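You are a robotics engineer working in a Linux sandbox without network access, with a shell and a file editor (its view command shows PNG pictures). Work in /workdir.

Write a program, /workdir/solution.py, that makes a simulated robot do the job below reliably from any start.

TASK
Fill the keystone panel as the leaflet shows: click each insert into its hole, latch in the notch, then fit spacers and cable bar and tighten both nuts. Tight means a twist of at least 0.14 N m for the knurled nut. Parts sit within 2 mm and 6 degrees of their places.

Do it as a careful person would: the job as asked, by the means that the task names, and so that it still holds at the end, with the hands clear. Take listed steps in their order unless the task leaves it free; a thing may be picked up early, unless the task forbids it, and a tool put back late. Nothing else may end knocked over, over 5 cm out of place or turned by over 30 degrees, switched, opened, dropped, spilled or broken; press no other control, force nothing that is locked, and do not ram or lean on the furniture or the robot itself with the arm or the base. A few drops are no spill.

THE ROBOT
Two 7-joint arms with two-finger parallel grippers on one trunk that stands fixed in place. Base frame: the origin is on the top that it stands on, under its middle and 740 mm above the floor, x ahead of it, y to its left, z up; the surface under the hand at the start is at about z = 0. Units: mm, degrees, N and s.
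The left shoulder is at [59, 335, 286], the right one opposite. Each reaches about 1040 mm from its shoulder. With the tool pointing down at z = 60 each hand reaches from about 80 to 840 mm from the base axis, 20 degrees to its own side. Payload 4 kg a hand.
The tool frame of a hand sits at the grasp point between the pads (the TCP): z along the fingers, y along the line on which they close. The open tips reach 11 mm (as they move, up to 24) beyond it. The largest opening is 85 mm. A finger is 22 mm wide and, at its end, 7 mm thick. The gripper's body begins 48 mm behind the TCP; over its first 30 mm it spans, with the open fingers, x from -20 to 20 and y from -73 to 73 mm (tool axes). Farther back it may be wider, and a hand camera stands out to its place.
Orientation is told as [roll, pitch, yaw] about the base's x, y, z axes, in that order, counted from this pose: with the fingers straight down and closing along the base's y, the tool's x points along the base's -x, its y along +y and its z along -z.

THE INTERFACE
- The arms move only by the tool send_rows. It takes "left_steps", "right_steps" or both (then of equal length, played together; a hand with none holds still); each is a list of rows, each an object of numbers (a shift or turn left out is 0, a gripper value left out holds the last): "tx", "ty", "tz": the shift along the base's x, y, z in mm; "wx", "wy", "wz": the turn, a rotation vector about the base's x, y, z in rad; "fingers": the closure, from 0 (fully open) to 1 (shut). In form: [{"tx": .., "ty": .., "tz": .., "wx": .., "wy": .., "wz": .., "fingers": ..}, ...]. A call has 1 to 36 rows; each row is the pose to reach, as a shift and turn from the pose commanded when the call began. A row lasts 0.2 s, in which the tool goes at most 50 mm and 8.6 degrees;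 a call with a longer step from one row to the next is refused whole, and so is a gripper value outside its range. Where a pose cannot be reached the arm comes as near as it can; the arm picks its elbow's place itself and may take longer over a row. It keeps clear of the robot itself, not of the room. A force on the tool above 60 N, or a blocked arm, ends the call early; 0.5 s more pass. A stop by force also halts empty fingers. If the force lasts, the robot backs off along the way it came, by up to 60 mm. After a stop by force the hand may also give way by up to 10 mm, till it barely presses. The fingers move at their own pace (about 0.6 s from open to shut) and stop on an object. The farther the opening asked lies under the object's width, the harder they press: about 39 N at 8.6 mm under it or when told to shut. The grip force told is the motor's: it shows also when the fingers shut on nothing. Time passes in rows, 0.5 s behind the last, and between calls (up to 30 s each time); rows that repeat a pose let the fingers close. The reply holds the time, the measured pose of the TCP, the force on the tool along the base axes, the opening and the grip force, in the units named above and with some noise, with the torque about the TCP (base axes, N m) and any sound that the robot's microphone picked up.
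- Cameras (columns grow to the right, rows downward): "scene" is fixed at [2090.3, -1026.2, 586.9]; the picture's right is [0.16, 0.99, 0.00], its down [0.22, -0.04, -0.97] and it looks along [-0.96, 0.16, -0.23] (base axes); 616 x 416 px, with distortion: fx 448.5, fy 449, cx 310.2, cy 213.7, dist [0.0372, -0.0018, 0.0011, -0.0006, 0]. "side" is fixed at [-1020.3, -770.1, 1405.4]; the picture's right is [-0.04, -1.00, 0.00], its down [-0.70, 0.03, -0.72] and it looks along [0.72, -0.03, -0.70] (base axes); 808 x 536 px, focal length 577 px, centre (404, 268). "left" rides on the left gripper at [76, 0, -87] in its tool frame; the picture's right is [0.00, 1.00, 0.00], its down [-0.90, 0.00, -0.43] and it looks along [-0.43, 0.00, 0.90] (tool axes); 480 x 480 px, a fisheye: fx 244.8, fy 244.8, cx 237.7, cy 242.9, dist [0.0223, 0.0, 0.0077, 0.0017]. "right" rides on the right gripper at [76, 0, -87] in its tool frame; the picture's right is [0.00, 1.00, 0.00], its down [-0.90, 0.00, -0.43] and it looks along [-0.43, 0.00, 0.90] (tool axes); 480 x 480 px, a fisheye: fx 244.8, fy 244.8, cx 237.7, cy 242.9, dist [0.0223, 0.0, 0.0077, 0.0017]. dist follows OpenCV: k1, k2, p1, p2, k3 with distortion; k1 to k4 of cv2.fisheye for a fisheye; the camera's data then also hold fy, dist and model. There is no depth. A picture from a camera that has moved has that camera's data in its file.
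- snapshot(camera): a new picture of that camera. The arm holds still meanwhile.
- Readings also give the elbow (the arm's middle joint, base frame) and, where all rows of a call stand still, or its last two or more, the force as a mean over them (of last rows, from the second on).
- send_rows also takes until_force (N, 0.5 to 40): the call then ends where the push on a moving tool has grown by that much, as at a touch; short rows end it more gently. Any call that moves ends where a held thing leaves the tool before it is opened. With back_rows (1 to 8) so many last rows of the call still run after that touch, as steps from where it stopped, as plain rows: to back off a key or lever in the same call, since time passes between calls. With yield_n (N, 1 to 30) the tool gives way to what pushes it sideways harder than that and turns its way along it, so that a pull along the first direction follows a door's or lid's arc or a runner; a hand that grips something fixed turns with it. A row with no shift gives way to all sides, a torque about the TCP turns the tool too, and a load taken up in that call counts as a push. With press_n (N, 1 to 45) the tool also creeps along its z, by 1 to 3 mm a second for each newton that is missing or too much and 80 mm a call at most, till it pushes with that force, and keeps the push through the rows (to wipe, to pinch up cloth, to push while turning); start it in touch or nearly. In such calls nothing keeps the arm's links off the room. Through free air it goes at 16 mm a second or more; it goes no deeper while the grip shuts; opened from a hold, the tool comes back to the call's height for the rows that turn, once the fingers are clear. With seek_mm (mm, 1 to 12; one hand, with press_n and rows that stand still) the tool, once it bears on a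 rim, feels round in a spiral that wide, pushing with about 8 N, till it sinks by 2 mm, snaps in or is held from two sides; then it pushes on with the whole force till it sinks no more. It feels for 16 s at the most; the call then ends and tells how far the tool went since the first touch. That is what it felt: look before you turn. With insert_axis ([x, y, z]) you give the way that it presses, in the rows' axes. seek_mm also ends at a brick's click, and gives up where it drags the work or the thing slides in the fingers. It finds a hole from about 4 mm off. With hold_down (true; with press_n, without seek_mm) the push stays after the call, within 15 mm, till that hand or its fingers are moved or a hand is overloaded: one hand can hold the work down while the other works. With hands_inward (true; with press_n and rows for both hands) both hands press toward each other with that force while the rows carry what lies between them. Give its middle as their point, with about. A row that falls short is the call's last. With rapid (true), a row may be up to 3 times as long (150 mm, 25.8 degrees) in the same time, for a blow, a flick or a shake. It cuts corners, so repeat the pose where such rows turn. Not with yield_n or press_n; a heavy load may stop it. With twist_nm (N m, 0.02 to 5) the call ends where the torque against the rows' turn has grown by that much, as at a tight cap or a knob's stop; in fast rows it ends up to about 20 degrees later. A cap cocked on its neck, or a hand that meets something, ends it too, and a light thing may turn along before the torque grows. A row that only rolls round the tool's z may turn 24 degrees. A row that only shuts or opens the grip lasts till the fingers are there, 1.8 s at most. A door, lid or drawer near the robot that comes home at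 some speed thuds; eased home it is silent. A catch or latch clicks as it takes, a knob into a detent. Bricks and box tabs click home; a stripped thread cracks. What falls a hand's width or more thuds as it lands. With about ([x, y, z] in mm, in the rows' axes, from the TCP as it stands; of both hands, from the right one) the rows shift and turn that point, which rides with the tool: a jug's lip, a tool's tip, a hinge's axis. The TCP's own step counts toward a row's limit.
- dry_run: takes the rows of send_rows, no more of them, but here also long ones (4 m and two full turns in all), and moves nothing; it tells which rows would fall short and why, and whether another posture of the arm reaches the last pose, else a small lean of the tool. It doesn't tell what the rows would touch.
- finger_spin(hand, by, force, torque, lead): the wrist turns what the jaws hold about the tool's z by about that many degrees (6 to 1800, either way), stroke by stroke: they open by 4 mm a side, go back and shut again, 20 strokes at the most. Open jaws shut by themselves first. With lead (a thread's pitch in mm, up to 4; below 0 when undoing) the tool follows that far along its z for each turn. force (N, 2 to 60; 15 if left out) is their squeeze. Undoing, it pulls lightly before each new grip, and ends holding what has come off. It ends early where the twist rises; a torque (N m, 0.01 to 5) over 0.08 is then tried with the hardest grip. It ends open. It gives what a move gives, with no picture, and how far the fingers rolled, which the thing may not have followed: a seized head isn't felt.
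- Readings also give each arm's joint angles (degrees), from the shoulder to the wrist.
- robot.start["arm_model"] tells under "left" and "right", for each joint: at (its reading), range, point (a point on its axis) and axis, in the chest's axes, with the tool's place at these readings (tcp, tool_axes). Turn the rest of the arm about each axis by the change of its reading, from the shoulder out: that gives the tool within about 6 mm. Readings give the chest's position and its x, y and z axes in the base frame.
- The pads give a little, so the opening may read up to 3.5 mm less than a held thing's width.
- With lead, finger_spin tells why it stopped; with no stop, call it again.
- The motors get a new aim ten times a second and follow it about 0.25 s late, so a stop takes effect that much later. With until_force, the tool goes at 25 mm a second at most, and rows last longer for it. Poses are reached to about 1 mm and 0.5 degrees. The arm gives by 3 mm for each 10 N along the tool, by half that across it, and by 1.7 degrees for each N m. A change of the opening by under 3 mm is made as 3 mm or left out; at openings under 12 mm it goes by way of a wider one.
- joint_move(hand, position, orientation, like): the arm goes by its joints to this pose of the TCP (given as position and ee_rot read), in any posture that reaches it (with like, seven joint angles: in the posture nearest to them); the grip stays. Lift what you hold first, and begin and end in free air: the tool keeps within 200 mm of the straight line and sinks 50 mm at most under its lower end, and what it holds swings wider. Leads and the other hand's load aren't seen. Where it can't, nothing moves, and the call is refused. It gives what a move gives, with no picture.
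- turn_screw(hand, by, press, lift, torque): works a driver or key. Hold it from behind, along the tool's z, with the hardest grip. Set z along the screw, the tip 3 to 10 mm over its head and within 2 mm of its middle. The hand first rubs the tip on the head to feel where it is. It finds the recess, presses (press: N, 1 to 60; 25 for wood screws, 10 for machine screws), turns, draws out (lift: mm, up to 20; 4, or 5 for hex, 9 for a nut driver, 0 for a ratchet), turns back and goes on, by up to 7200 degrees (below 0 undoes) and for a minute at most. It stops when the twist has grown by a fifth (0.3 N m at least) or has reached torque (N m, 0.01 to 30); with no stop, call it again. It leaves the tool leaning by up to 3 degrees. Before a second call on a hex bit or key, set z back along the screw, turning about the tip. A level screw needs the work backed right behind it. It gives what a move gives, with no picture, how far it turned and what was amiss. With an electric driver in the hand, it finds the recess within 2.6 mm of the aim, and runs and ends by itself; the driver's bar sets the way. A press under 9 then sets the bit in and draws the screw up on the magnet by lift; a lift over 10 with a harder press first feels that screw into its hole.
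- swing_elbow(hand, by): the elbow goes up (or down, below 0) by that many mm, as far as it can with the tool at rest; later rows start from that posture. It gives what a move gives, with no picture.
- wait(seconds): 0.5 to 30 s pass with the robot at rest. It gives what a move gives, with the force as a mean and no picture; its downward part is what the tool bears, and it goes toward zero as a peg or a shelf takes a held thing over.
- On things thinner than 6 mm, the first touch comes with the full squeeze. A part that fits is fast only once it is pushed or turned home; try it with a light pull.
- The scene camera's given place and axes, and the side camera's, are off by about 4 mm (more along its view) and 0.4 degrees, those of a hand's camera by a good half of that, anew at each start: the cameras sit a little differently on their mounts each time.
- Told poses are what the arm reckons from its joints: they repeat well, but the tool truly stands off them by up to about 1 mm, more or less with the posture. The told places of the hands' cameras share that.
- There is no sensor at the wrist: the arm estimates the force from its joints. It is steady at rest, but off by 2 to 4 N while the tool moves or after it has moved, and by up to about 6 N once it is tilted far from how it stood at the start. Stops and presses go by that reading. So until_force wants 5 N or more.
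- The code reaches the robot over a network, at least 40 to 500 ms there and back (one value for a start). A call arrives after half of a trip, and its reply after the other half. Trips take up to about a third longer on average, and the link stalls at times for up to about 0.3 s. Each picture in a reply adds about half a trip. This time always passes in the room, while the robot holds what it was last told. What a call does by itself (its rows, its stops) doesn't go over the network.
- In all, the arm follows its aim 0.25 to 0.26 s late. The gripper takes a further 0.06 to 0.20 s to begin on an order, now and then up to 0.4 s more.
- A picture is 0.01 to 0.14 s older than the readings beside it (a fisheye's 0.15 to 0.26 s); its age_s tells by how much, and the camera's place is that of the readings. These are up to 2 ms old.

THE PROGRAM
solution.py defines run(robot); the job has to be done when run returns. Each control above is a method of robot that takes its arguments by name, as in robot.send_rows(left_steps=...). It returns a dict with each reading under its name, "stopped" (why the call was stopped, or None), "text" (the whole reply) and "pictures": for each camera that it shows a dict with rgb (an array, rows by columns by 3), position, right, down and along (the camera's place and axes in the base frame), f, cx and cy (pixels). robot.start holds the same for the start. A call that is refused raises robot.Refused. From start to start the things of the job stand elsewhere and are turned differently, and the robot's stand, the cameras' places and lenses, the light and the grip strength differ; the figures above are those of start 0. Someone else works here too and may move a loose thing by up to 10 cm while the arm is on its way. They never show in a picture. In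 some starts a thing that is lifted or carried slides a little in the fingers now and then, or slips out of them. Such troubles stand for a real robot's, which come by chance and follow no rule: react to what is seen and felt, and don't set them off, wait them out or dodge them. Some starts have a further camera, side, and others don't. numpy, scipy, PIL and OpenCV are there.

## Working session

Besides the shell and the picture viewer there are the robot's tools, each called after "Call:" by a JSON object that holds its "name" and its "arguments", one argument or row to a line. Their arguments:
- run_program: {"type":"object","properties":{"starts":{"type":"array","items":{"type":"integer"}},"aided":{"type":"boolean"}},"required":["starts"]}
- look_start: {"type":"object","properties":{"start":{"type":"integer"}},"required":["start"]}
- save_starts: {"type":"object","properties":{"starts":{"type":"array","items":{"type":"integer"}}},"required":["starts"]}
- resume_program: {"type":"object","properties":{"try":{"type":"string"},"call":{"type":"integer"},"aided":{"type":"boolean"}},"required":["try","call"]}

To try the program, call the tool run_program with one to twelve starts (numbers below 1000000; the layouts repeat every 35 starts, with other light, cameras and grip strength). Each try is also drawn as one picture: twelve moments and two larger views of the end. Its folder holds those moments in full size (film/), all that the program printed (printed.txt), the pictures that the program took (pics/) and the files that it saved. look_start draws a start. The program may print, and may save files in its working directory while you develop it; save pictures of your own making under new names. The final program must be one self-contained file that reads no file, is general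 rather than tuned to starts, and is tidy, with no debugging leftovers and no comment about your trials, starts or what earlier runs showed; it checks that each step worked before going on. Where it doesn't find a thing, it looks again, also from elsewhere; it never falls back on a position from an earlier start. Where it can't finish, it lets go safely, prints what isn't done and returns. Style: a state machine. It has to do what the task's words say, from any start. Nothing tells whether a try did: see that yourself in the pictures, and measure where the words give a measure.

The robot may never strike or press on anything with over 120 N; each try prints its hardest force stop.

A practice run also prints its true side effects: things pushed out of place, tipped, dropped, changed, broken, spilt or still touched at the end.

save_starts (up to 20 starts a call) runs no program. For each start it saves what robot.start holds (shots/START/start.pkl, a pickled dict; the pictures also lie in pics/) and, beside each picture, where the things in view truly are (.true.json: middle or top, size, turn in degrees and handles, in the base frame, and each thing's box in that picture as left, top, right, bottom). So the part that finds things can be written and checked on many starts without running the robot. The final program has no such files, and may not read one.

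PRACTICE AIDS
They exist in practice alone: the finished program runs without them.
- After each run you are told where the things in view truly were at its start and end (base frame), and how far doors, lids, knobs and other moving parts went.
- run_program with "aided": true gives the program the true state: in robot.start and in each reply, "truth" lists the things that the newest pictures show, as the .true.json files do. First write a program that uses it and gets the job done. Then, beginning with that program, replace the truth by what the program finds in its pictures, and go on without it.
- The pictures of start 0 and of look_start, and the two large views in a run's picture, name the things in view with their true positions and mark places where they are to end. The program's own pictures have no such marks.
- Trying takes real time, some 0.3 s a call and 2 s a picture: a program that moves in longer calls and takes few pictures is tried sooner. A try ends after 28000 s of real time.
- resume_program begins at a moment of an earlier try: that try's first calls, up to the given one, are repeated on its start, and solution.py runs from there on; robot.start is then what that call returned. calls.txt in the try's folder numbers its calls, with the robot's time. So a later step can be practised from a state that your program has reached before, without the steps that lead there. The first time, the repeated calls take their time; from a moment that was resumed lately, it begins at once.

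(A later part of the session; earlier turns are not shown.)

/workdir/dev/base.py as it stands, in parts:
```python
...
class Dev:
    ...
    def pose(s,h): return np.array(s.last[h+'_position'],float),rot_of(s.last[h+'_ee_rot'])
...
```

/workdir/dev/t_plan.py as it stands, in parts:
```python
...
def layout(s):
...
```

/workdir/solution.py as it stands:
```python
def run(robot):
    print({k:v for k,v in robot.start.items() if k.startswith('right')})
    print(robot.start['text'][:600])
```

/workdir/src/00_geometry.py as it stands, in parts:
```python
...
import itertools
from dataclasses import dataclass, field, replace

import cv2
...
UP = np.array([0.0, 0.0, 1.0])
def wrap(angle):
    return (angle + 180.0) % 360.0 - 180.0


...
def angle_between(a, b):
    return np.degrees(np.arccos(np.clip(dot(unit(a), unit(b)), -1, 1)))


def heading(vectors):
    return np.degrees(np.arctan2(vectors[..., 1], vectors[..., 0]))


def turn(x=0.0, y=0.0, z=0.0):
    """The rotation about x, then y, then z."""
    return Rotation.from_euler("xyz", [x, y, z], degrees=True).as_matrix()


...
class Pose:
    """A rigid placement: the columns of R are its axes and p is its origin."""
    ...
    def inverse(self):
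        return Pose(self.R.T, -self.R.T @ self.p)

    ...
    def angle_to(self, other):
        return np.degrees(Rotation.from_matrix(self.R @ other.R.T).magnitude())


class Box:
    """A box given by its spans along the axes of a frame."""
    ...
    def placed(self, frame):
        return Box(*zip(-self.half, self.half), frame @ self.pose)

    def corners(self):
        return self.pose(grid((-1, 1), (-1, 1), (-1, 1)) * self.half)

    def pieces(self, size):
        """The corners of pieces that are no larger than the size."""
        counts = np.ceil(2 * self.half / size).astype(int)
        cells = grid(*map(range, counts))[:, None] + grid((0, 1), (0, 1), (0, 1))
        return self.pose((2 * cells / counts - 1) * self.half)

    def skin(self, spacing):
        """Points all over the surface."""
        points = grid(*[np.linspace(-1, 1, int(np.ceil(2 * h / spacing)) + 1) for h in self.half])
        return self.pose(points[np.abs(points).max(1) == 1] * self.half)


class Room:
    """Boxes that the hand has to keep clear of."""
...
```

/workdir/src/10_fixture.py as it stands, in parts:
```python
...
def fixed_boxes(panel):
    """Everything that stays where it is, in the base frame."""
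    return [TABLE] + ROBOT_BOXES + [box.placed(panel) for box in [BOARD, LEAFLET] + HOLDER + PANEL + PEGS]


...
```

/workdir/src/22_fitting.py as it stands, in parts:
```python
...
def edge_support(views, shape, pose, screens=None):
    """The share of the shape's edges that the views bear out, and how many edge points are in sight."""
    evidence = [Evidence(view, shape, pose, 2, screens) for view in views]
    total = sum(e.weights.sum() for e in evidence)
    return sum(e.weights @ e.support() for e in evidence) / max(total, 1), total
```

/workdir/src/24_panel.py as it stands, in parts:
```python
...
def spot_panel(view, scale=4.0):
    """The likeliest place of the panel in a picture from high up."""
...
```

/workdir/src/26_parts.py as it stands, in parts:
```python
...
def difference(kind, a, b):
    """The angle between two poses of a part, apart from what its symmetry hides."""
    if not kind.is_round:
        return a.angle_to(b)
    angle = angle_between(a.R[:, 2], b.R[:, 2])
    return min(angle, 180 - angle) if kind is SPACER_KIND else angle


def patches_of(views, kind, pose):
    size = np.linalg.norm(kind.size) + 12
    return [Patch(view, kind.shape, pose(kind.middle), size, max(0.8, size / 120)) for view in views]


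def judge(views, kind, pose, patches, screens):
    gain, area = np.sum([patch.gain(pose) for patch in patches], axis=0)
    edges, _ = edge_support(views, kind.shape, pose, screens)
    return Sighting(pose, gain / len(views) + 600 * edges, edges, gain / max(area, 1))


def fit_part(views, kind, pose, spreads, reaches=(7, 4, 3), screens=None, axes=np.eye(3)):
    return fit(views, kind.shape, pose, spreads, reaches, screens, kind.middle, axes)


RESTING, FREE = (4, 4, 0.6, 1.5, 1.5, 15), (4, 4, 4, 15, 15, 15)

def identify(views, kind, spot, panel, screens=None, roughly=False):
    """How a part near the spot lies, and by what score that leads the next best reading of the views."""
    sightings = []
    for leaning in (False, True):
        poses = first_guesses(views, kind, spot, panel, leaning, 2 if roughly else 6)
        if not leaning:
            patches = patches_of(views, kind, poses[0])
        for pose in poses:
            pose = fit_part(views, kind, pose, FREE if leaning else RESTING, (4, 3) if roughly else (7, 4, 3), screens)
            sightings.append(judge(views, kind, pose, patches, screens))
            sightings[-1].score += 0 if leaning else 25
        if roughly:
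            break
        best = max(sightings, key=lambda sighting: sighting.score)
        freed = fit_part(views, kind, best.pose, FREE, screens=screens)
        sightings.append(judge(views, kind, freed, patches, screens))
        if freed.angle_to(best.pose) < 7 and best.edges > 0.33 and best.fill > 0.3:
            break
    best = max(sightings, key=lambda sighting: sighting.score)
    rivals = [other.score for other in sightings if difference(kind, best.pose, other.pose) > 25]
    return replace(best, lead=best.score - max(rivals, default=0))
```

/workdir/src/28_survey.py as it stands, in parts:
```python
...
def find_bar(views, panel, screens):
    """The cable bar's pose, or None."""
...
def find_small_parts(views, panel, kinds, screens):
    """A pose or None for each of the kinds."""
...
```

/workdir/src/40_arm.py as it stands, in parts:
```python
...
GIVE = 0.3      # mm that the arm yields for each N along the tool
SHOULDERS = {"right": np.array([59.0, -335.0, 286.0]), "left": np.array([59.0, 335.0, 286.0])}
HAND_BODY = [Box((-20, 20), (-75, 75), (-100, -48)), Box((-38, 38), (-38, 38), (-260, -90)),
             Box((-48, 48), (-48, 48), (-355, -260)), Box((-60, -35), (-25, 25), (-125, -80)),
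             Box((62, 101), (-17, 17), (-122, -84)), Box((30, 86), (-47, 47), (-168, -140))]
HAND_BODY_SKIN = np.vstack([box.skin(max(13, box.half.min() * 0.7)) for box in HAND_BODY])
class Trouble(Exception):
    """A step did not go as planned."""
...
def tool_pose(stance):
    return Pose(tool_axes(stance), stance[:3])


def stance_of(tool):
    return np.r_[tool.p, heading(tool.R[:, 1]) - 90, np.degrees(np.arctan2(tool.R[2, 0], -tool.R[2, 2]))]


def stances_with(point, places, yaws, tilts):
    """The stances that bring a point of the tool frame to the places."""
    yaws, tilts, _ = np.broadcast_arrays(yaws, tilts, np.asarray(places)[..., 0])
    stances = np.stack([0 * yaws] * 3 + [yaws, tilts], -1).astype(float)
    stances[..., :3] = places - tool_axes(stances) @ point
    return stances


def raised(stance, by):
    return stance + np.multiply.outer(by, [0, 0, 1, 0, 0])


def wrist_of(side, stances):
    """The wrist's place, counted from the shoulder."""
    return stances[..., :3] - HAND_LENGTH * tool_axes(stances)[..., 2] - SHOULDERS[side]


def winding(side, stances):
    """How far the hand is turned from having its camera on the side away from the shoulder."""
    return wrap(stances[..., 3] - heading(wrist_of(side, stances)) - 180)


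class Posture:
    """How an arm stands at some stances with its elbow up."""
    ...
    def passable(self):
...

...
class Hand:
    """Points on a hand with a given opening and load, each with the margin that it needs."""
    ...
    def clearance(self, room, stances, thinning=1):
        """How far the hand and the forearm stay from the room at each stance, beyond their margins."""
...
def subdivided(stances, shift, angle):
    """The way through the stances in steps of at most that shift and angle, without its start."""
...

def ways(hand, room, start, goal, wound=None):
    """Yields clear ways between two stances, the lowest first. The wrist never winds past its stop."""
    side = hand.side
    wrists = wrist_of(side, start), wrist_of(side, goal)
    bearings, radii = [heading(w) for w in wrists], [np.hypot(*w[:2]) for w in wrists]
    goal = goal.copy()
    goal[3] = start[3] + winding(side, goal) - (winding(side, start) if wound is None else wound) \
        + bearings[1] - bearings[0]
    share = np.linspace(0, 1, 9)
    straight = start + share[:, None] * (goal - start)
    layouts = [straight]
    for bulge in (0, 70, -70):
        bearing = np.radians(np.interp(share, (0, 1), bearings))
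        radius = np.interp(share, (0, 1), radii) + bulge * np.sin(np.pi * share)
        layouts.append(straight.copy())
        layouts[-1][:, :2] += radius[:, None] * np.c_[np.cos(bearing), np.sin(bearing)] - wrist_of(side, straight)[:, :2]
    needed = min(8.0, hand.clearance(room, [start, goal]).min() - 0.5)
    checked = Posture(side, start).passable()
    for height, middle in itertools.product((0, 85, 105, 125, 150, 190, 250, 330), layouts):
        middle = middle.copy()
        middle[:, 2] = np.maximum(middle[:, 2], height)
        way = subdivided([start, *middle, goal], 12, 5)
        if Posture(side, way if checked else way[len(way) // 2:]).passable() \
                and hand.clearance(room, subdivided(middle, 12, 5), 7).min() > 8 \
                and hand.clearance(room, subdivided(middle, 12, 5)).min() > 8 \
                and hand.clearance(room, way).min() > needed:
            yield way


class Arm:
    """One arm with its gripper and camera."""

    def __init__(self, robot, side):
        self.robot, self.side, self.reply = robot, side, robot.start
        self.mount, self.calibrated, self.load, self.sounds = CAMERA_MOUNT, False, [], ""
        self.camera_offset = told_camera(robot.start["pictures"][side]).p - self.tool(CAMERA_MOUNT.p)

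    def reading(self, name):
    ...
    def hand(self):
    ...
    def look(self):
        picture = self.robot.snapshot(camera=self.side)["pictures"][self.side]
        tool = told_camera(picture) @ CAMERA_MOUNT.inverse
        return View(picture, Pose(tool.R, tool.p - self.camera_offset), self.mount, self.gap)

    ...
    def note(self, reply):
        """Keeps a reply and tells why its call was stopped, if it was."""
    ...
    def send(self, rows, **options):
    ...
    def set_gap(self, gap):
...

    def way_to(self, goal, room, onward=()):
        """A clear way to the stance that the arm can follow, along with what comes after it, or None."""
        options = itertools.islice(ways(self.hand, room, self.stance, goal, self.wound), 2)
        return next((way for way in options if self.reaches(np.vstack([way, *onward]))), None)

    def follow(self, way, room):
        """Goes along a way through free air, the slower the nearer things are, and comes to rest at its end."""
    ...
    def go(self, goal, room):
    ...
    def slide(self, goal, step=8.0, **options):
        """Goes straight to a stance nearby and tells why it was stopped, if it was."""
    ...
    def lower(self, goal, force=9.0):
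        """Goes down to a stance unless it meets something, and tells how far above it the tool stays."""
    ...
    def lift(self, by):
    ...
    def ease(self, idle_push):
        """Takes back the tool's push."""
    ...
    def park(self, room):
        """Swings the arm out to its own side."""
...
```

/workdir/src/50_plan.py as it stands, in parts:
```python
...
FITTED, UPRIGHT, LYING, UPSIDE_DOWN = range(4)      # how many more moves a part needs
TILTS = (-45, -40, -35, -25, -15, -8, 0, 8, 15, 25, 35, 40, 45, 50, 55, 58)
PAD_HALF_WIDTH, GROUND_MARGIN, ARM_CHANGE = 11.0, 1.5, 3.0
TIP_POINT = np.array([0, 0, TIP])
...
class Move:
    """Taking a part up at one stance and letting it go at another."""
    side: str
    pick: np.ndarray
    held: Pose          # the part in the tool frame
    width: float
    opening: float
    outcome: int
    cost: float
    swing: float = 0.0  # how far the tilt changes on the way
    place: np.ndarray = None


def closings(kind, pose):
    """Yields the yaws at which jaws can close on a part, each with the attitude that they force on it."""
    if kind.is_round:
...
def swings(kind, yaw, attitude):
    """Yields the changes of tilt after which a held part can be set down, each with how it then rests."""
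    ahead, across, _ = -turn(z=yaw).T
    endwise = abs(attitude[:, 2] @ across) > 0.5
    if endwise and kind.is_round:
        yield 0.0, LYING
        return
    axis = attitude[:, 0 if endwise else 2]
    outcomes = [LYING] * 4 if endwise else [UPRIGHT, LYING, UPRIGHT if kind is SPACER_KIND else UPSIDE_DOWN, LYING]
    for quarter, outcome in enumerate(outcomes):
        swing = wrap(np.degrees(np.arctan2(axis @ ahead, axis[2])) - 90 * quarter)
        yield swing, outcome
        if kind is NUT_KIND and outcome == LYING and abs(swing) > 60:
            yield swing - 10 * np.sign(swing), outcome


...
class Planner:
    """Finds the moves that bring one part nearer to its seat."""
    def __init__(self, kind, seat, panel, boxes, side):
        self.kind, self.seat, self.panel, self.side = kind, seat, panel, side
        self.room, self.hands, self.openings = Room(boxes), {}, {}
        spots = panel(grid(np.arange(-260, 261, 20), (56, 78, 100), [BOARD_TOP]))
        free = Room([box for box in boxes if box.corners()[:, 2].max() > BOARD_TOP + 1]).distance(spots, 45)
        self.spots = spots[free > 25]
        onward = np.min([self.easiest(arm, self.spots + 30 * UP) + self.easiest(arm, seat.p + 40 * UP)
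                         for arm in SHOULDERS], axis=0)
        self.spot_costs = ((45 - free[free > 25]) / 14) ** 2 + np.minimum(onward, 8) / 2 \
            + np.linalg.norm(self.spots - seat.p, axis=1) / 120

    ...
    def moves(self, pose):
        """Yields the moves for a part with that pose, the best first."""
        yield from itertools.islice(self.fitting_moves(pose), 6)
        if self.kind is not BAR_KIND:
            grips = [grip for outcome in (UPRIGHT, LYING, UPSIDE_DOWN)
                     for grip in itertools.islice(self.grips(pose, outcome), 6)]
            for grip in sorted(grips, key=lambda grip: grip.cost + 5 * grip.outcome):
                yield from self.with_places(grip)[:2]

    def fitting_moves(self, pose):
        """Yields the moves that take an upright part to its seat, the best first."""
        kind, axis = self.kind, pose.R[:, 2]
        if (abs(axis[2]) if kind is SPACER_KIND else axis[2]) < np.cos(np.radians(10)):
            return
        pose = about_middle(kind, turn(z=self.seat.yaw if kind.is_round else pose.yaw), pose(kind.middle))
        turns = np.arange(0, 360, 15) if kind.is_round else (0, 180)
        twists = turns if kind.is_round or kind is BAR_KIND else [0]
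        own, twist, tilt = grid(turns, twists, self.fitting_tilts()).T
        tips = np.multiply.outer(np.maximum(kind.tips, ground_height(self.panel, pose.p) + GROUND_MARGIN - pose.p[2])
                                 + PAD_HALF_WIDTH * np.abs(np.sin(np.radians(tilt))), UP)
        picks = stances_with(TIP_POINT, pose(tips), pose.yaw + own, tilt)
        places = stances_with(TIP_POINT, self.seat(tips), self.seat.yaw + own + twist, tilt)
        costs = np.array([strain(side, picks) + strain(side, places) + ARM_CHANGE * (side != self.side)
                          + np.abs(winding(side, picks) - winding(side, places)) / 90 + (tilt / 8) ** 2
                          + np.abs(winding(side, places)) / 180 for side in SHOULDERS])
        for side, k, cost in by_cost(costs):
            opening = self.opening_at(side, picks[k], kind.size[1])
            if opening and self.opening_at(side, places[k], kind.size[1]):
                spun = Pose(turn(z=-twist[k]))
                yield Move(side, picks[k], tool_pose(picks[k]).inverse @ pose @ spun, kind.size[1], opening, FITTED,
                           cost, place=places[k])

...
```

```bash
cd /workdir; python - <<'E'
def sub(f,a,b):
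    s=open(f).read();assert a in s,(f,a);open(f,'w').write(s.replace(a,b))
sub('src/40_arm.py','''HAND_BODY = [Box((-20, 20), (-75, 75), (-100, -48)), Box((-38, 38), (-38, 38), (-260, -90)),
             Box((-48, 48), (-48, 48), (-355, -260)), Box((-60, -35), (-25, 25), (-125, -80)),
             Box((62, 101), (-17, 17), (-122, -84)), Box((30, 86), (-47, 47), (-168, -140))]''',
'''HAND_BODY = [Box((-38, 38), (-38, 38), (-260, -90)), Box((-48, 48), (-48, 48), (-355, -260)),
             Box((-60, -35), (-25, 25), (-125, -80)), Box((62, 101), (-17, 17), (-122, -84)),
             Box((30, 86), (-47, 47), (-168, -140))]''')
sub('src/40_arm.py','''        groups = [(HAND_BODY_SKIN, 10.0)]''' if 0 else '''        groups = [(HAND_BODY_SKIN, 8.0)] + [(box.skin(6), 0.0) for box in load] \\''','''        knuckles = np.interp(gap, (0, OPEN_GAP), (63, 75))
        groups = [(HAND_BODY_SKIN, 8.0), (Box((-20, 20), (-knuckles, knuckles), (-100, -48)).skin(14), 6.0)] \\
            + [(box.skin(6), 0.0) for box in load] \\''')
sub('src/50_plan.py','PAD_HALF_WIDTH, GROUND_MARGIN, ARM_CHANGE = 11.0, 1.5, 3.0','PAD_HALF_WIDTH, GROUND_MARGIN = 11.0, 1.5')
sub('src/50_plan.py','''        self.kind, self.seat, self.panel, self.side = kind, seat, panel, side
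''','''        self.kind, self.seat, self.panel = kind, seat, panel
        self.arm_costs = {"right": 0.0, "left": 8.0} if side == "right" else {"right": 2.0, "left": 1.5}
''')
sub('src/50_plan.py',"ARM_CHANGE * (side != self.side)","self.arm_costs[side]")
E
cat > dev/dbg.py <<'E'
import sys;sys.argv=['x','[]']
exec(open('/workdir/dev/t_plan.py').read())
for s,i in ((14,0),(25,1),(30,6),(18,7)):
    P,parts=layout(s);part=parts[i];k,pose,seat=part
    boxes=fixed_boxes(P)+[q[0].box(q[1],2) for q in parts[i+1:]]
    pl=Planner(k,seat,P,boxes,'right');print(s,pose(k.middle).round())
    for c in itertools.islice(pl.moves(pose),0,6,2):
        a,b=raised(c.pick,25),raised(c.place,30);hand=Hand(c.side,c.width,[k.box(c.held)])
        w=next(ways(hand,pl.room,a,b),None)
        f=lambda x:(lambda p:np.array([p.length,p.lean,p.bend,p.forearm_roll,p.hand_roll,heading(p.wrist)]).round())(Posture(c.side,x))
        print(' ',c.side,c.outcome,a.round(),f(a),b.round(),f(b),None if w is None else w[:,2].max(),hand.clearance(pl.room,raised(a,np.array([0,30,60,90]))))
E
python dev/dbg.py
```

```text
14 [ -16. -145.    8.]
  right 2 [ -34. -140.   53.  343.  -40.] [379.  44.  55.  19.  25. 138.] [ 405. -357.   72.   75.  -40.] [365.  40.  48.  53.  69. -36.] None [12.1 22.  22.  22. ]
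  right 2 [ -34. -140.   53.  343.  -40.] [379.  44.  55.  19.  25. 138.] [ 424. -353.   75.  -45.   50.] [564.  58.  88.  19. 163. -19.] None [12.1 22.  22.  22. ]
  right 2 [ -29. -141.   56.  343.  -45.] [394.  47.  60.  19.  24. 139.] [ 391. -368.   75.   75.  -45.] [368.  43.  53.  52.  63. -42.] None [12.1 22.  22.  22. ]
25 [ 158. -111.   22.]
  right 2 [ 160. -110.   68.  209.  -15.] [325.  28.  36.  12.  28.  57.] [ 182. -112.   73.  -30.  -15.] [282.  24.  27.  33.  72.  78.] 73.07112173949128 [14.96 22.   22.   22.  ]
  right 2 [ 159. -110.   67.  209.   -8.] [294.  25.  27.   9.  32.  61.] [ 452. -411.   72.  210.   -8.] [444.  36.  44.   7.  37.  -7.] 105.0 [22. 22. 22. 22.]
  right 2 [ 155. -106.   68.  119.   15.] [315.  27.  34.  17. 156.  79.] [ 450. -417.   73.  255.   15.] [412.  34.  37.  25. 119. -23.] 150.0 [16.3 16.3 16.3 16.3]
30 [ 78. -81.  17.]
  right 2 [ 84. -82.  61. 173. -45.] [332.  44.  50.  45.  50.  43.] [ 515. -444.   71.   30.  -45.] [345.  42.  42.  99. 111. -39.] 105.0 [17.14 14.27 22.   22.  ]
  right 2 [ 82. -82.  61. 173. -40.] [318.  40.  46.  46.  53.  46.] [ 385. -271.   72.  165.  -40.] [518.  50.  77.  11.  16.   1.] 85.0 [12.54 12.42 22.   22.  ]
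  right 2 [ 81. -81.  62. 173. -35.] [306.  37.  41.  47.  57.  50.] [ 383. -271.   72.  165.  -35.] [497.  47.  71.  10.  17.   2.] 85.0 [ 7.88 11.03 21.85 22.  ]
18 [ 161. -102.    8.]
  right 1 [ 144. -104.   49.  188.   58.] [271.  57.  50.  67. 161. 132.] [524. -30.  72. 150. -32.] [648.  62.  84.  24.  50.  20.] None [12.72 17.71 18.67 22.  ]
  right 1 [ 143. -105.   50.  188.   55.] [263.  55.  48.  69. 162. 131.] [578. -36.  73. 120. -35.] [626.  60.  72.  35.  73.  13.] None [12.72 17.74 19.04 22.  ]
  right 2 [ 162. -102.   54.  188.  -25.] [346.  35.  41.  24.  39.  47.] [511. -23.  73. 150. -25.] [620.  56.  74.  21.  54.  24.] 72.87074647415892 [12.72 22.   22.   22.  ]
```

```bash
cd /workdir; python - <<'E'
s=open('src/40_arm.py').read()
a=s.index('def ways(');b=s.index('class Arm:')
s=s[:a]+'''def courses(side, start, goal):
    """Yields courses between two stances: the straight one, then arcs round the shoulder."""
    share = np.linspace(0, 1, 11)
    straight, hump = start + share[:, None] * (goal - start), np.minimum(1.6 * np.sin(np.pi * share), 1)
    yield straight
    ends = wrist_of(side, straight[[0, -1]])
    bearing = np.radians(np.interp(share, (0, 1), heading(ends)))
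    radius = np.interp(share, (0, 1), np.hypot(ends[:, 0], ends[:, 1]))
    for middle_radius, middle_tilt in itertools.product((radius, 290, 380, 480), (straight[:, 4], 0)):
        arc = straight.copy()
        arc[:, 4] += hump * (middle_tilt - arc[:, 4])
        arc[:, :2] += (radius + hump * (middle_radius - radius))[:, None] * np.c_[np.cos(bearing), np.sin(bearing)] \\
            - wrist_of(side, arc)[:, :2]
        yield arc


def ways(hand, room, start, goal, wound=None):
    """Yields clear ways between two stances, the lowest first. The wrist never winds past its stop."""
    side, goal = hand.side, goal.copy()
    goal[3] = start[3] + winding(side, goal) - (winding(side, start) if wound is None else wound) \\
        + heading(wrist_of(side, goal)) - heading(wrist_of(side, start))
    needed = min(8.0, hand.clearance(room, [start, goal]).min() - 0.5)
    from_awkward = not Posture(side, start).passable()
    for height, course in itertools.product((0, 85, 105, 125, 150, 190, 250, 330), courses(side, start, goal)):
        course = raised(course, np.maximum(height - course[:, 2], 0))
        way = subdivided([start, *course, goal], 12, 5)
        if Posture(side, way[from_awkward * len(way) // 2:]).passable() and hand.clearance(room, course, 5).min() > 8 \\
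                and hand.clearance(room, subdivided(course, 12, 5)).min() > 8 and hand.clearance(room, way).min() > needed:
            yield way


'''+s[b:]
open('src/40_arm.py','w').write(s)
E
(python dev/t_plan.py "[14,25,7,0,3,5]" > /tmp/a.txt 2>&1 & python dev/t_plan.py "[24,30,19,28,33]" > /tmp/b.txt 2>&1; wait); cat /tmp/a.txt /tmp/b.txt
```

```text
14: blu!!!!!!!!!!!![NONE [-279.  -64.    8.]] gre[L2 -8>-8 c10]![L2 0>0]![L2 0>0]![L2 0>0]![L2 0>0] yel[L0] coa[L0] ora[NONE [-85. -60.   8.]] red[2 -15>-15][1 -40>50 c17][L0 7>7 c11] pur[2 -8>-8 c9][1 -40>50 c10][0 -13>-13 c5] bla[2 25>25 c8][1 -45>45 c9][0 -13>-13 c4] spa[1 -25>-25 c9][L0 c8] spa[0 -7>-7 c4] cab[L0 c8] nut[1 -8>-8][L0 c8] nut[L1 8>8 c11][0 c6] 24 37s
25: blu[2 0>0 c8][2 -8>-8][2 -15>-15][2 -15>-15][2 -15>-15] gre[2 -15>-15][1 -35>55 c18][L0 c11] yel[L0 7>7 c3] coa[0 -13>-13 c6] ora[2 0>0][1 -40>50][0 -7>-7] red[L1 -25>-25 c15][0 -7>-7 c4] pur[1 -40>50][0 -7>-7] bla[1 -45>45 c9][0 -7>-7] spa[L0 13>13 c12] spa cab[0 -7>-7] nut[1 0>0 c13][L0 c9] nut[1 -15>-15] 26 20s
7: blu[1 -40>50][0 -7>-7] gre[2 -8>-8][1 -40>50][0 -7>-7] yel[0 -7>-7] coa ora[2 -8>-8][1 -40>50] red[1 -40>50] pur[2 0>0][1 -40>50] bla[NONE [-307.   88.   11.]] spa[0 -7>-7] spa[0 7>7] cab nut nut 20 11s
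0: blu[2 -25>-25][1 -40>50] gre[2 8>8][1 -35>55 c9] yel[0 -7>-7] coa ora[2 -25>-25][1 -35>55] red[2 0>0][1 -35>55] pur[2 -15>-15][1 -40>50] bla[2 -8>-8][1 -40>50] spa[0 -7>-7] spa cab nut nut 25 20s
3: blu[2 25>25][1 -40>50] gre[1 -40>50 c9] yel coa ora[2 -8>-8][1 -40>50] red[2 15>15][1 -40>50] pur[2 -15>-15][1 -40>50] bla[2 -8>-8][1 -40>50] spa spa cab nut[1 15>15] nut[1 25>25] 26 12s
5: blu[1 -40>50] gre[2 -15>-15][1 -40>50] yel coa ora[1 -40>50] red[2 -8>-8][1 -40>50] pur[2 8>-18][1 -40>50] bla[2 -15>-15][1 -40>50] spa[0 13>13 c6] spa[0 7>7] cab nut[L0 c8] nut 23 10s
24: blu[2 -25>-25]![2 -25>-25]![2 -25>-25]![2 -25>-25]![2 -25>-25] gre[2 -8>-8]![1 50>-40 c15][L0 7>7 c9] yel[L0 7>7 c3] coa[0 -13>-13 c6] ora[1 -35>55 c10][0 -7>-7] red[1 -40>50 c10][0 -7>-7] bla[2 -25>-25][1 -45>45][0 -7>-7] spa[1 -8>-8 c11][L0 7>7 c9] spa[0 -7>-7] cab[0 -7>-7] nut[1 0>0 c13][L0 c9] nut 24 22s
30: blu[1 -35>55 c16][L0 7>7 c10] gre[L2 -15>-15][L1 -40>50 c9][L0] yel[L0] coa[L0] ora!!!![L2 -8>-8][1 -40>50 c9][0 -7>-7 c3] red[2 55>55 c13][1 -40>50 c12][0 -7>-7] pur[2 -45>-45 c18][1 -40>50][0 -7>-7] bla[1 -45>45 c9][0 -7>-7] spa[1 0>0 c11][L0 c8] spa[0 -7>-7 c3] cab[0 -7>-7 c3] nut[1 -8>-8 c10][L0 c8] nut[1 -15>-15] 26 17s
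19: blu[1 -45>45] gre[2 -15>-15][1 -40>50] yel coa ora[1 -15>46] red[2 15>15][1 -35>55] pur[1 -40>50] bla[1 -35>55] spa spa[2 25>25][1 -35>55] cab nut[1 15>15] nut 24 12s
28: blu[2 -8>-8][1 -40>50] gre[1 -35>55] yel coa ora[2 0>0][1 -35>55] red[2 -8>-8][1 -40>50] pur[2 -15>-15][1 -40>50] bla[1 -45>45] spa[0 -7>-7 c3] spa[2 0>0][1 -35>55] cab nut nut 25 12s
33: blu[2 -15>-15][1 -40>50] gre[2 -8>-8][1 -40>50] yel coa ora[1 -35>55] red[1 -35>55] pur[2 -15>-15][1 -40>50] bla[2 -15>-15][1 -35>55] spa spa[2 25>25][1 -35>55] cab nut[1 25>25] nut 26 13s
```

```bash
cd /workdir; cat > src/60_job.py <<'E'


# ---------------------------------------------------------------- the job

NUT_TORQUE, NUT_LEAD = 0.22, 0.8
MOST_MOVES, MOST_TROUBLES = 10, 25


class State(Enum):
    PREPARE = auto()
    FIND_PANEL = auto()
    SURVEY = auto()
    CHOOSE = auto()
    LOCATE = auto()
    PLAN = auto()
    PICK = auto()
    SET_DOWN = auto()
    ALIGN = auto()
    CLICK = auto()
    SLIP_ON = auto()
    TIGHTEN = auto()
    CHECK = auto()
    RECOVER = auto()
    LEAVE = auto()
    DONE = auto()


@dataclass(eq=False)
class Part:
    kind: Kind
    seat: tuple         # in the panel frame
    step: int           # parts of the same step may be fitted in any order
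    pose: Pose = None   # None while it is not known
    fitted: bool = False
    moves: int = 0
    setbacks: int = 0


def leaflet_parts():
    """What the leaflet puts where."""
    return [Part(kind, (x, 0, 15), 0) for kind, x in zip(INSERT_KINDS, HOLE_XS)] \
        + [Part(SPACER_KIND, (x, 0, PLATE_TOP), 1) for x in STUD_XS] + [Part(BAR_KIND, (0, 0, 56), 2)] \
        + [Part(NUT_KIND, (x, 0, 62), 3) for x in STUD_XS]


class Job:
    """The state machine. Each state is the method of its name, and gives the next state."""

    def __init__(self, robot):
        self.robot, self.parts = robot, leaflet_parts()
        self.arms = {side: Arm(robot, side) for side in SHOULDERS}
        self.arm, self.panel, self.surveyed, self.troubles = self.arms["right"], None, False, 0
        self.part = self.move = self.goal = None
        self.views, self.idle_push = [], 0.0

    def run(self):
        state = State.PREPARE
        while state is not State.DONE:
            trace(self, state)  # dev
            try:
                state = getattr(self, state.name.lower())()
            except (Trouble, self.robot.Refused) as trouble:
                print(f"{state.name}: {trouble}")
                self.troubles += 1
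                state = State.DONE if state is State.LEAVE else State.RECOVER
        missing = [part.kind.name for part in self.parts if not part.fitted]
        print("Not done: " + ", ".join(missing) if missing else "The panel is filled and both nuts are tight.")

    # ------------------------------------------------------------ what is known

    def boxes(self, without=None):
        """Everything that the hand has to keep clear of."""
        if self.panel is None:
            return ROBOT_BOXES + [Box((-2000, 2000), (-2000, 2000), (0, 275))]
        boxes = fixed_boxes(self.panel) + [part.kind.box(part.pose, 0.3 if part.fitted else 2.5)
                                           for part in self.parts if part.pose and part is not without]
        return boxes if self.surveyed else boxes + [Box((-450, 450), (-215, 170), (0, 60), self.panel)]

    def screens(self, without=None):
        """What may hide things in a picture."""
        fixed = [box.placed(self.panel) for box in [BOARD, LEAFLET] + HOLDER + PEGS] + ROBOT_BOXES
        return Room(fixed + [part.kind.box(part.pose) for part in self.parts if part.pose and part is not without])

    def balanced(self, view, without=None):
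        others = [part for part in self.parts if part.pose and part is not without]
        return view.balanced(self.panel, [(np.vstack([part.kind.box(part.pose, 1).pieces(45) for part in others]),
                                           set().union(*(part.kind.shape.palette for part in others)))] if others else ())

    def look_at(self, target, distance, without=None, **wishes):
        """A list with one view of the target, or an empty one."""
        view = self.arm.look_at(target, Room(self.boxes()), self.screens(without), distance, **wishes)
        return [self.balanced(view, without)] if view else []

    def calibrate(self):
        """Finds how the camera sits on the hand, from views of the panel with the hand turned several ways."""
        views, first = [], np.sign(self.arm.wound)
        for wound, x, distance in ((100, 50, 200), (100, -50, 140), (30, -50, 200), (0, 50, 140), (-30, 0, 240),
                                   (-100, -50, 200), (-100, 50, 140)):
            views += self.look_at(self.panel([x, 25, 50]), distance - 25, wound=wound * first, slant=15, unlike=views[-1:])
        screens = self.screens()
        panel = fit(views, FRAME, self.panel, (5, 5, 0.1, 0.02, 0.02, 3), (10, 7, 4, 3, 3, 3), screens,
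                    mount_spreads=(3, 3, 3, 0.4, 0.4, 0.4)) if len(views) > 3 else None
        if panel is None or edge_support(views, FRAME, panel, screens)[0] < 0.3:
            raise Trouble(f"the {self.arm.side} camera does not make out the panel")
        log('calibrated', self.arm.side, len(views), panel.p, round(panel.yaw, 2), views[0].mount.p - CAMERA_MOUNT.p, edge_support(views, FRAME, panel, screens))  # dev
        self.panel, self.arm.mount, self.arm.calibrated = Pose(turn(z=panel.yaw), panel.p * [1, 1, 0]), views[0].mount, True

    def change_to(self, side):
        self.arm.park(Room(self.boxes()))
        self.arm = self.arms[side]
        if not self.arm.calibrated:
            self.calibrate()

    # ------------------------------------------------------------ finding things

    def prepare(self):
        """Raises both hands over all that stands on the table, and swings the left one out of the way."""
        for arm in self.arms.values():
            if arm.stance[2] < 315:
                arm.lift(320 - arm.stance[2])
        self.arms["left"].park(Room(self.boxes()))
        return State.FIND_PANEL

    def find_panel(self):
        for stance in ((440, -200, 320, -90, 0), (520, -330, 320, -130, 0), (400, -60, 320, -90, 0),
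                       (440, -560, 320, -180, 0)):
            self.arm.go(np.array(stance, float), Room(self.boxes()))
            view = self.arm.look()
            panel = spot_panel(view)
            panel = fit([view.balanced(panel)], FRAME, panel, (5, 5, 0.1, 0.1, 0.1, 3), (5, 3, 3))
            if edge_support([view], FRAME, panel)[0] > 0.38:
                self.panel = panel
                return State.SURVEY
        print("The panel was not found.")
        return State.LEAVE

    def survey(self):
        """Looks the board and its surroundings over for all the parts that are still loose."""
        if self.arm.side != "right":
            self.change_to("right")
        if not self.arm.calibrated:
            self.calibrate()
        loose, views = [part for part in self.parts if not part.fitted], []
        self.surveyed = False
        for xs, ys, slant in ((range(-280, 281, 140), (-40, 100), 0), (range(-360, 361, 180), (-130, 60), 20)):
            for part in loose:
                part.pose = None
            stops = [(x, ys[0], BOARD_TOP) for x in xs] + [(x, ys[1], BOARD_TOP) for x in xs[::-1]]
            for stop in self.panel(stops) + 12 * UP:
                views += self.look_at(stop, 220, slant=slant)
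            small = [part for part in loose if part.kind is not BAR_KIND]
            for part in set(loose) - set(small):
                part.pose = find_bar([self.balanced(view) for view in views], self.panel, self.screens())
            poses = find_small_parts([self.balanced(view) for view in views], self.panel, [part.kind for part in small],
                                     self.screens())
            for part, pose in zip(small, poses):
                part.pose = pose
            if all(part.pose for part in loose):
                break
        log('survey', len(views), [(part.kind.name[:3], part.pose and tuple(self.panel.inverse(part.pose(part.kind.middle)).round().astype(int).tolist())) for part in loose])  # dev
        self.surveyed = True
        return State.CHOOSE

    def choose(self):
        """Takes on the next part of the present step; one that has given trouble waits for the others."""
        pending = [part for part in self.parts if not part.fitted]
        pending = [part for part in pending if part.step == pending[0].step and part.pose
                   and part.moves < MOST_MOVES and part.setbacks < 6]
        if not pending:
            return State.LEAVE
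        self.part = min(pending, key=lambda part: part.setbacks // 2)
        return State.LOCATE

    def locate(self):
        """Tells from close views how the part lies."""
        part, kind, screens = self.part, self.part.kind, self.screens(self.part)
        spot, self.views, sighting = part.pose(kind.middle), [], None
        for count in (1, 2, 3, 4, 5):
            target = part.pose(kind.middle + [(-70, 70, 0, -70, 70)[count - 1] * (kind is BAR_KIND), 0, 0])
            self.views += self.look_at(target, 125, part, slant=30, unlike=self.views)
            if len(self.views) >= 3:
                sighting = identify(self.views, kind, spot, self.panel, screens) if kind is not BAR_KIND \
                    else refitted(self.views, kind, part.pose, (4, 4, 2, 1, 1, 2), screens)
                log('sighting', sighting_text(self, sighting))  # dev
                if sighting.fill < 0 or sighting.lead > 45 and sighting.edges > 0.36:
                    break
        if sighting is None or sighting.fill < 0.2 or sighting.edges < 0.25:
            print(f"The {kind.name} is not where it was last seen.")
            part.setbacks += 1
            return State.SURVEY
        part.pose = sighting.pose
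        return State.PLAN

    def plan(self):
        """Settles on the best move that the arm can really make, and goes above the part."""
        part, arm = self.part, self.arm
        planner = Planner(part.kind, self.panel @ Pose(p=part.seat), self.panel, self.boxes(part), arm.side)
        room = Room(self.boxes())
        for move in planner.moves(part.pose):
            if move.side != arm.side:
                log('change to', move.side, move_text(move))  # dev
                part.moves += 1
                self.change_to(move.side)
                return State.LOCATE
            way = arm.way_to(move.above_pick, room, [move.pick, move.above_pick, move.way, move.place], move.opening)
            if way is not None:
                log('move', move_text(move))  # dev
                self.move = move
                part.moves += 1
                arm.set_gap(move.opening)
                arm.follow(way, room)
                return State.PICK
        part.setbacks += 2
        print(f"There is no way to take the {part.kind.name} for now.")
        return State.CHOOSE

    # ------------------------------------------------------------ handling a part

    def pick(self):
        """Looks once more, takes the part and lifts it."""
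        arm, part, kind, move = self.arm, self.part, self.part.kind, self.move
        view, screens = self.balanced(arm.look(), part), self.screens(part)
        if judge([view], kind, part.pose, patches_of([view], kind, part.pose), screens).fill < -0.2:
            print(f"The {kind.name} has moved.")
            return State.LOCATE
        pose = fit_part([view, view] + self.views, kind, part.pose, (1, 1, 0.5, 1, 1, 2), (3, 3), screens)
        move.pick[:3] += pose(kind.middle) - part.pose(kind.middle)
        log('last look', pose(kind.middle) - part.pose(kind.middle), level=2)  # dev
        if arm.lower(move.pick) > 2:
            raise Trouble(f"the fingers met something at the {kind.name}")
        arm.set_gap(0)
        log('grip', arm.gap, move.width, (arm.stance - move.pick)[:3], level=2)  # dev
        if arm.gap < 6 or abs(arm.gap - move.width) > (3.5 if move.outcome == FITTED else 8):
            raise Trouble(f"the fingers did not close on the {kind.name} as planned")
        move.width = arm.gap
        move.held = Pose(p=arm.tool.inverse(move.pick[:3]) * [1, 0, 1]) @ move.held
        if move.outcome == FITTED:
            move.held = self.in_hand(self.balanced(arm.look(), part), (1, 0.7, 0.1, 0.3, 0.7, 0.7))
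        part.pose, arm.load = None, [kind.box(move.held)]
        arm.lift(move.above_pick[2] - arm.stance[2])
        return State.ALIGN if move.outcome == FITTED else State.SET_DOWN

    def in_hand(self, view, spreads):
        """Where the view shows the part in the hand."""
        pose = fit_part([view], self.part.kind, view.tool @ self.move.held, spreads, (5, 3, 3), self.screens(self.part),
                        view.tool.R)
        log('in hand', held_text(self, view, pose), level=2)  # dev
        return view.tool.inverse @ pose

    def holds(self):
        return bool(self.arm.load) and self.arm.gap > 0.5 * self.move.width

    def carry(self, goal):
        self.arm.go(goal, Room(self.boxes()))
        if not self.holds():
            raise Trouble(f"the {self.part.kind.name} slipped out of the fingers")

    def release(self, height):
        """Lets go of the part and rises from it."""
        arm = self.arm
        arm.ease(self.idle_push)
        self.part.pose, arm.load = arm.tool @ self.move.held, []
        arm.set_gap(self.move.opening)
        arm.lift(height)

    def set_down(self):
        """Stands or lays the part on the board, to take it anew from there."""
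        self.carry(self.move.above_place)
        self.idle_push = self.arm.push
        left = self.arm.lower(raised(self.move.place, -0.5), 7)
        log('set down', round(left, 1), self.arm.push - self.idle_push, level=2)  # dev
        self.release(self.move.above_place[2] - self.arm.stance[2] + 10)
        return State.LOCATE

    def aim(self, panel):
        """The stance that puts the part, as it is held, into its seat."""
        move, seat = self.move, panel @ Pose(p=self.part.seat)
        stance = move.place if self.part.kind.is_round else stance_of(seat @ move.held.inverse)
        if abs(wrap(stance[3] - move.place[3])) > 90:
            stance = stance_of(seat @ Pose(turn(z=180)) @ move.held.inverse)
        return stances_with(move.held.p, seat.p, *stance[3:])

    def align(self):
        """Brings the part just above its hole or stud, by a picture that shows both."""
        arm, part, kind, move = self.arm, self.part, self.part.kind, self.move
        depth = kind.mouth - part.seat[2]
        self.carry(move.above_place)
        arm.lower(raised(self.aim(self.panel), depth + 8))
        view = self.balanced(arm.look())
        held = self.in_hand(view, (1.5, 0.3, 1.5, 0.3, 5, 0.5))
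        if np.linalg.norm(held.p - move.held.p) > 1.2 or held.angle_to(move.held) > 3:
            raise Trouble(f"the {kind.name} slid in the fingers")
        screens = Room([other.kind.box(other.pose) for other in self.parts if other.pose] + [kind.box(view.tool @ held)])
        panel = fit([view], FRAME, self.panel, (1.5, 1.5, 0.1, 0.02, 0.02, 0.5), (4, 3, 3), screens, self.panel.inverse(held.p * 0 + self.panel(part.seat)))
        log('panel', panel(part.seat) - self.panel(part.seat), round(wrap(panel.yaw - self.panel.yaw), 2), edge_support([view], FRAME, panel, screens), level=2)  # dev
        self.goal, self.idle_push = self.aim(panel), arm.push
        for height in (4, 2):
            arm.slide(raised(self.goal, depth + height), 1.5)
        log('aimed', (arm.stance - self.goal - [0, 0, depth, 0, 0]), level=2)  # dev
        return {NUT_KIND: State.TIGHTEN, SPACER_KIND: State.SLIP_ON, BAR_KIND: State.SLIP_ON}.get(kind, State.CLICK)

    def height(self):
        """How far the held part is above its seat."""
        return self.arm.stance[2] - self.goal[2]

    def enter(self):
        """Feeds the part into its hole or onto its stud, feeling round for it where it bears on the rim."""
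        arm, depth = self.arm, self.part.kind.mouth - self.part.seat[2]
        arm.slide(raised(self.goal, depth - 6), 1.0, until_force=9)
        log('entered', round(depth - self.height(), 1), round(arm.push - self.idle_push, 1), (arm.stance - self.goal)[:2])  # dev
        if self.height() > depth - 2:
            arm.send([{}] * 3, press_n=10, seek_mm=3, insert_axis=[0, 0, -1])
            log('sought', round(depth - self.height(), 1), (arm.stance - self.goal)[:2], arm.reply['stopped'])  # dev
            self.goal[:2] = arm.stance[:2]
            if self.height() > depth - 2:
                raise Trouble(f"the {self.part.kind.name} does not go in")

    def click(self):
        """Pushes an insert home."""
        arm = self.arm
        arm.sounds = ""
        self.enter()
        for force in (22, 38):
            if "snap" not in arm.sounds:
                arm.slide(raised(self.goal, -GIVE * force - 2), 1.0, until_force=max(force - arm.push + self.idle_push, 5))
                log('pushed', round(self.height(), 1), round(arm.push - self.idle_push, 1), arm.sounds)  # dev
        if "snap" not in arm.sounds:
            raise Trouble(f"the {self.part.kind.name} does not click in")
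        self.release(35)
        return State.CHECK

    def slip_on(self):
        """Lets a spacer or the bar down the studs."""
        self.enter()
        if self.arm.lower(raised(self.goal, -1), 12) > 3.5:
            raise Trouble(f"the {self.part.kind.name} does not go down")
        log('down', round(self.height(), 1), round(self.arm.push - self.idle_push, 1))  # dev
        self.release(45)
        return State.CHECK

    def tighten(self):
        """Sets a nut on its stud and spins it down until it is tight."""
        arm = self.arm
        arm.slide(raised(self.goal, 3.5), 0.7, until_force=6)
        log('nut on', round(self.height(), 1), round(arm.push - self.idle_push, 1), (arm.stance - self.goal)[:2])  # dev
        arm.ease(self.idle_push)
        self.part.pose, arm.load = self.panel @ Pose(p=self.part.seat), []
        for _ in range(5):
            stop = arm.note(self.robot.finger_spin(hand=arm.side, by=1800, force=15, torque=NUT_TORQUE, lead=NUT_LEAD))
            log('spin', round(self.height(), 1), arm.reply.get('fingers rolled'), arm.gap, stop, arm.sounds)  # dev
            if stop:
                break
        arm.lift(35)
        if "torque" not in str(stop):
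            raise Trouble("the nut did not come tight")
        return State.CHECK

    def check(self):
        """Looks whether the part sits in its seat."""
        part, kind = self.part, self.part.kind
        part.pose, views = self.panel @ Pose(p=part.seat), []
        for _ in range(2):
            views += self.look_at(part.pose(kind.middle * 1.8), 120, part, slant=25, unlike=views)
        sighting = refitted(views, kind, part.pose, (1.5, 1.5, 2, 5, 5, 3), self.screens(part))
        log('check', sighting_text(self, sighting), (sighting.pose.p - part.pose.p).round(1), round(difference(kind, sighting.pose, part.pose), 1))  # dev
        part.fitted = True
        return State.CHOOSE

    # ------------------------------------------------------------ when something went wrong, and at the end

    def recover(self):
        """Puts a held part back where it came from, or backs away with an empty hand."""
        arm, part = self.arm, self.part
        if self.troubles > MOST_TROUBLES or self.panel is None:
            return State.LEAVE
        if self.holds():
            arm.lift(max(100 - arm.tool(TIP_POINT)[2], 0) if self.move.outcome == FITTED else 10)
            self.move.place, self.move.above_place = self.move.pick, self.move.above_pick
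            return State.SET_DOWN
        arm.load = []
        if arm.gap < OPEN_GAP - 15:
            arm.set_gap(arm.gap + 8)
        arm.lift(max(85 - arm.stance[2], 10))
        if part is None or part.fitted or part.pose is None:
            return State.SURVEY
        part.setbacks += 1
        return State.CHOOSE

    def leave(self):
        """Lets go safely and takes the hand away from the work."""
        arm = self.arm
        if self.holds():
            self.idle_push = arm.push
            arm.lower(raised(arm.stance, -arm.tool(TIP_POINT)[2]), 7)
            self.release(40)
        if arm.stance[2] < 160:
            arm.lift(170 - arm.stance[2])
        return State.DONE


def run(robot):
    Job(robot).run()
E
python - <<'E'
def sub(f,a,b):
    s=open(f).read();assert a in s,(f,a);open(f,'w').write(s.replace(a,b))
sub('src/00_geometry.py','from dataclasses import dataclass, field, replace\n','from dataclasses import dataclass, replace\nfrom enum import Enum, auto\n')
sub('src/60_job.py','self.panel.inverse(held.p * 0 + self.panel(part.seat)))','part.seat)')
sub('src/40_arm.py','''    def way_to(self, goal, room, onward=()):
        """A clear way to the stance that the arm can follow, along with what comes after it, or None."""
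        options = itertools.islice(ways(self.hand, room, self.stance, goal, self.wound), 2)''','''    def way_to(self, goal, room, onward=(), gap=None):
        """A clear way to the stance that the arm can follow, along with what comes after it, or None."""
        hand = Hand(self.side, gap or self.gap, self.load)
        options = itertools.islice(ways(hand, room, self.stance, goal, self.wound), 2)''')
sub('src/26_parts.py','''RESTING, FREE =''','''def refitted(views, kind, pose, spreads, screens):
    pose = fit_part(views, kind, pose, spreads, screens=screens)
    return judge(views, kind, pose, patches_of(views, kind, pose), screens)


RESTING, FREE =''')
sub('src/50_plan.py','''    place: np.ndarray = None
''','''    place: np.ndarray = None
    above_pick: np.ndarray = None
    above_place: np.ndarray = None
    way: np.ndarray = None
''')
sub('src/50_plan.py','''        yield from itertools.islice(self.fitting_moves(pose), 6)
''','''        for move in self.candidates(pose):
            tool, top = tool_pose(move.pick), self.kind.box(pose).corners()[:, 2].max()
            move.above_pick = raised(move.pick, max(top - tool(TIP_POINT)[2], 5) + 18)
            move.above_place = raised(move.place, 30 + (self.kind.mouth - self.seat.p[2]) * (move.outcome == FITTED))
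            hand = Hand(move.side, move.width, [self.kind.box(move.held)])
            move.way = next(ways(hand, self.room, move.above_pick, move.above_place), None)
            if move.way is not None:
                yield move
            else: log('no way', move.side, move.outcome, level=2)  # dev

    def candidates(self, pose):
        yield from itertools.islice(self.fitting_moves(pose), 6)
''')
E
cat > dev/tail.py <<'E'


import time as _time
LEVEL = 1
_LOG = open('log.txt', 'w')
np.set_printoptions(precision=2, suppress=True, linewidth=220)
_JOB = [None]
def log(*a, level=1):
    print('   ', *a, file=_LOG, flush=True)
_print = print
def print(*a, **k):
    if 'file' not in k: _print('!!', *a, file=_LOG, flush=True)
    _print(*a, **k)
class Counted:
    def __init__(self, robot):
        self.robot, self.calls, self.pics, self.truth, self.clock = robot, 0, 0, {}, 0
    def __getattr__(self, name):
        f = getattr(self.robot, name)
        if name in ('start', 'Refused'): return f
        def g(**k):
            self.calls += 1
            r = f(**k)
            self.clock = r.get('clock', self.clock)
            if name == 'snapshot':
                self.pics += 1
                t = r.get('truth'); self.truth = (t['things'] if isinstance(t, dict) else t) or []
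            return r
        return g
def trace(job, state):
    r = job.robot
    print(f"{state.name} {job.part.kind.name if job.part else ''} call {r.calls} pic {r.pics} t {r.clock} cpu {_time.process_time():.0f} {job.arm.side} J{job.arm.reading('joint angles').round().astype(int)}", file=_LOG, flush=True)
def true_one(job, p):
    ts = [t for t in job.robot.truth or [] if job.part.kind.name.split()[-1] in t['name']]
    if not ts: return ''
    t = min(ts, key=lambda t: np.linalg.norm(t['centre'] - p))
    return f" err {(p - t['centre']).round(1)} true tilt {t['tilt']} yaw {t['yaw']}"
def sighting_text(job, s):
    m = s.pose(job.part.kind.middle)
    return f"{job.panel.inverse(m).round(1)} tilt {angle_between(s.pose.R[:, 2], UP):.0f} yaw {s.pose.yaw:.0f} e {s.edges:.2f} f {s.fill:.2f} lead {s.lead:.0f}" + true_one(job, m)
def move_text(m):
    return f"{m.side} out {m.outcome} pick {m.pick.round()} place {m.place.round()} w {m.width:.0f} o {m.opening:.0f} c {m.cost:.1f}"
def held_text(job, view, pose):
    h, old = view.tool.inverse @ pose, job.move.held
    return f"d {h.p - old.p} rot {np.degrees(Rotation.from_matrix(h.R @ old.R.T).as_rotvec())} e {np.array(edge_support([view], job.part.kind.shape, pose, job.screens(job.part)))}" + true_one(job, pose(job.part.kind.middle))
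def run(robot):
    job = Job(Counted(robot))
    job.run()
    _print(f'calls {job.robot.calls} pics {job.robot.pics} t {job.robot.clock} cpu {_time.process_time():.0f}')
E
cat > build.sh <<'E'
#!/bin/bash
# ./build.sh dev -> logging build; ./build.sh -> clean build
cd /workdir
if [ "$1" = dev ]; then cat src/*.py dev/tail.py $2 > solution.py; else cat src/*.py | grep -v '# dev$' > solution.py; fi
python -c "compile(open('solution.py').read(),'s','exec')" && wc -l solution.py
E
chmod +x build.sh; ./build.sh dev; python -m pyflakes solution.py 2>/dev/null | head
```

```text
1796 solution.py
```

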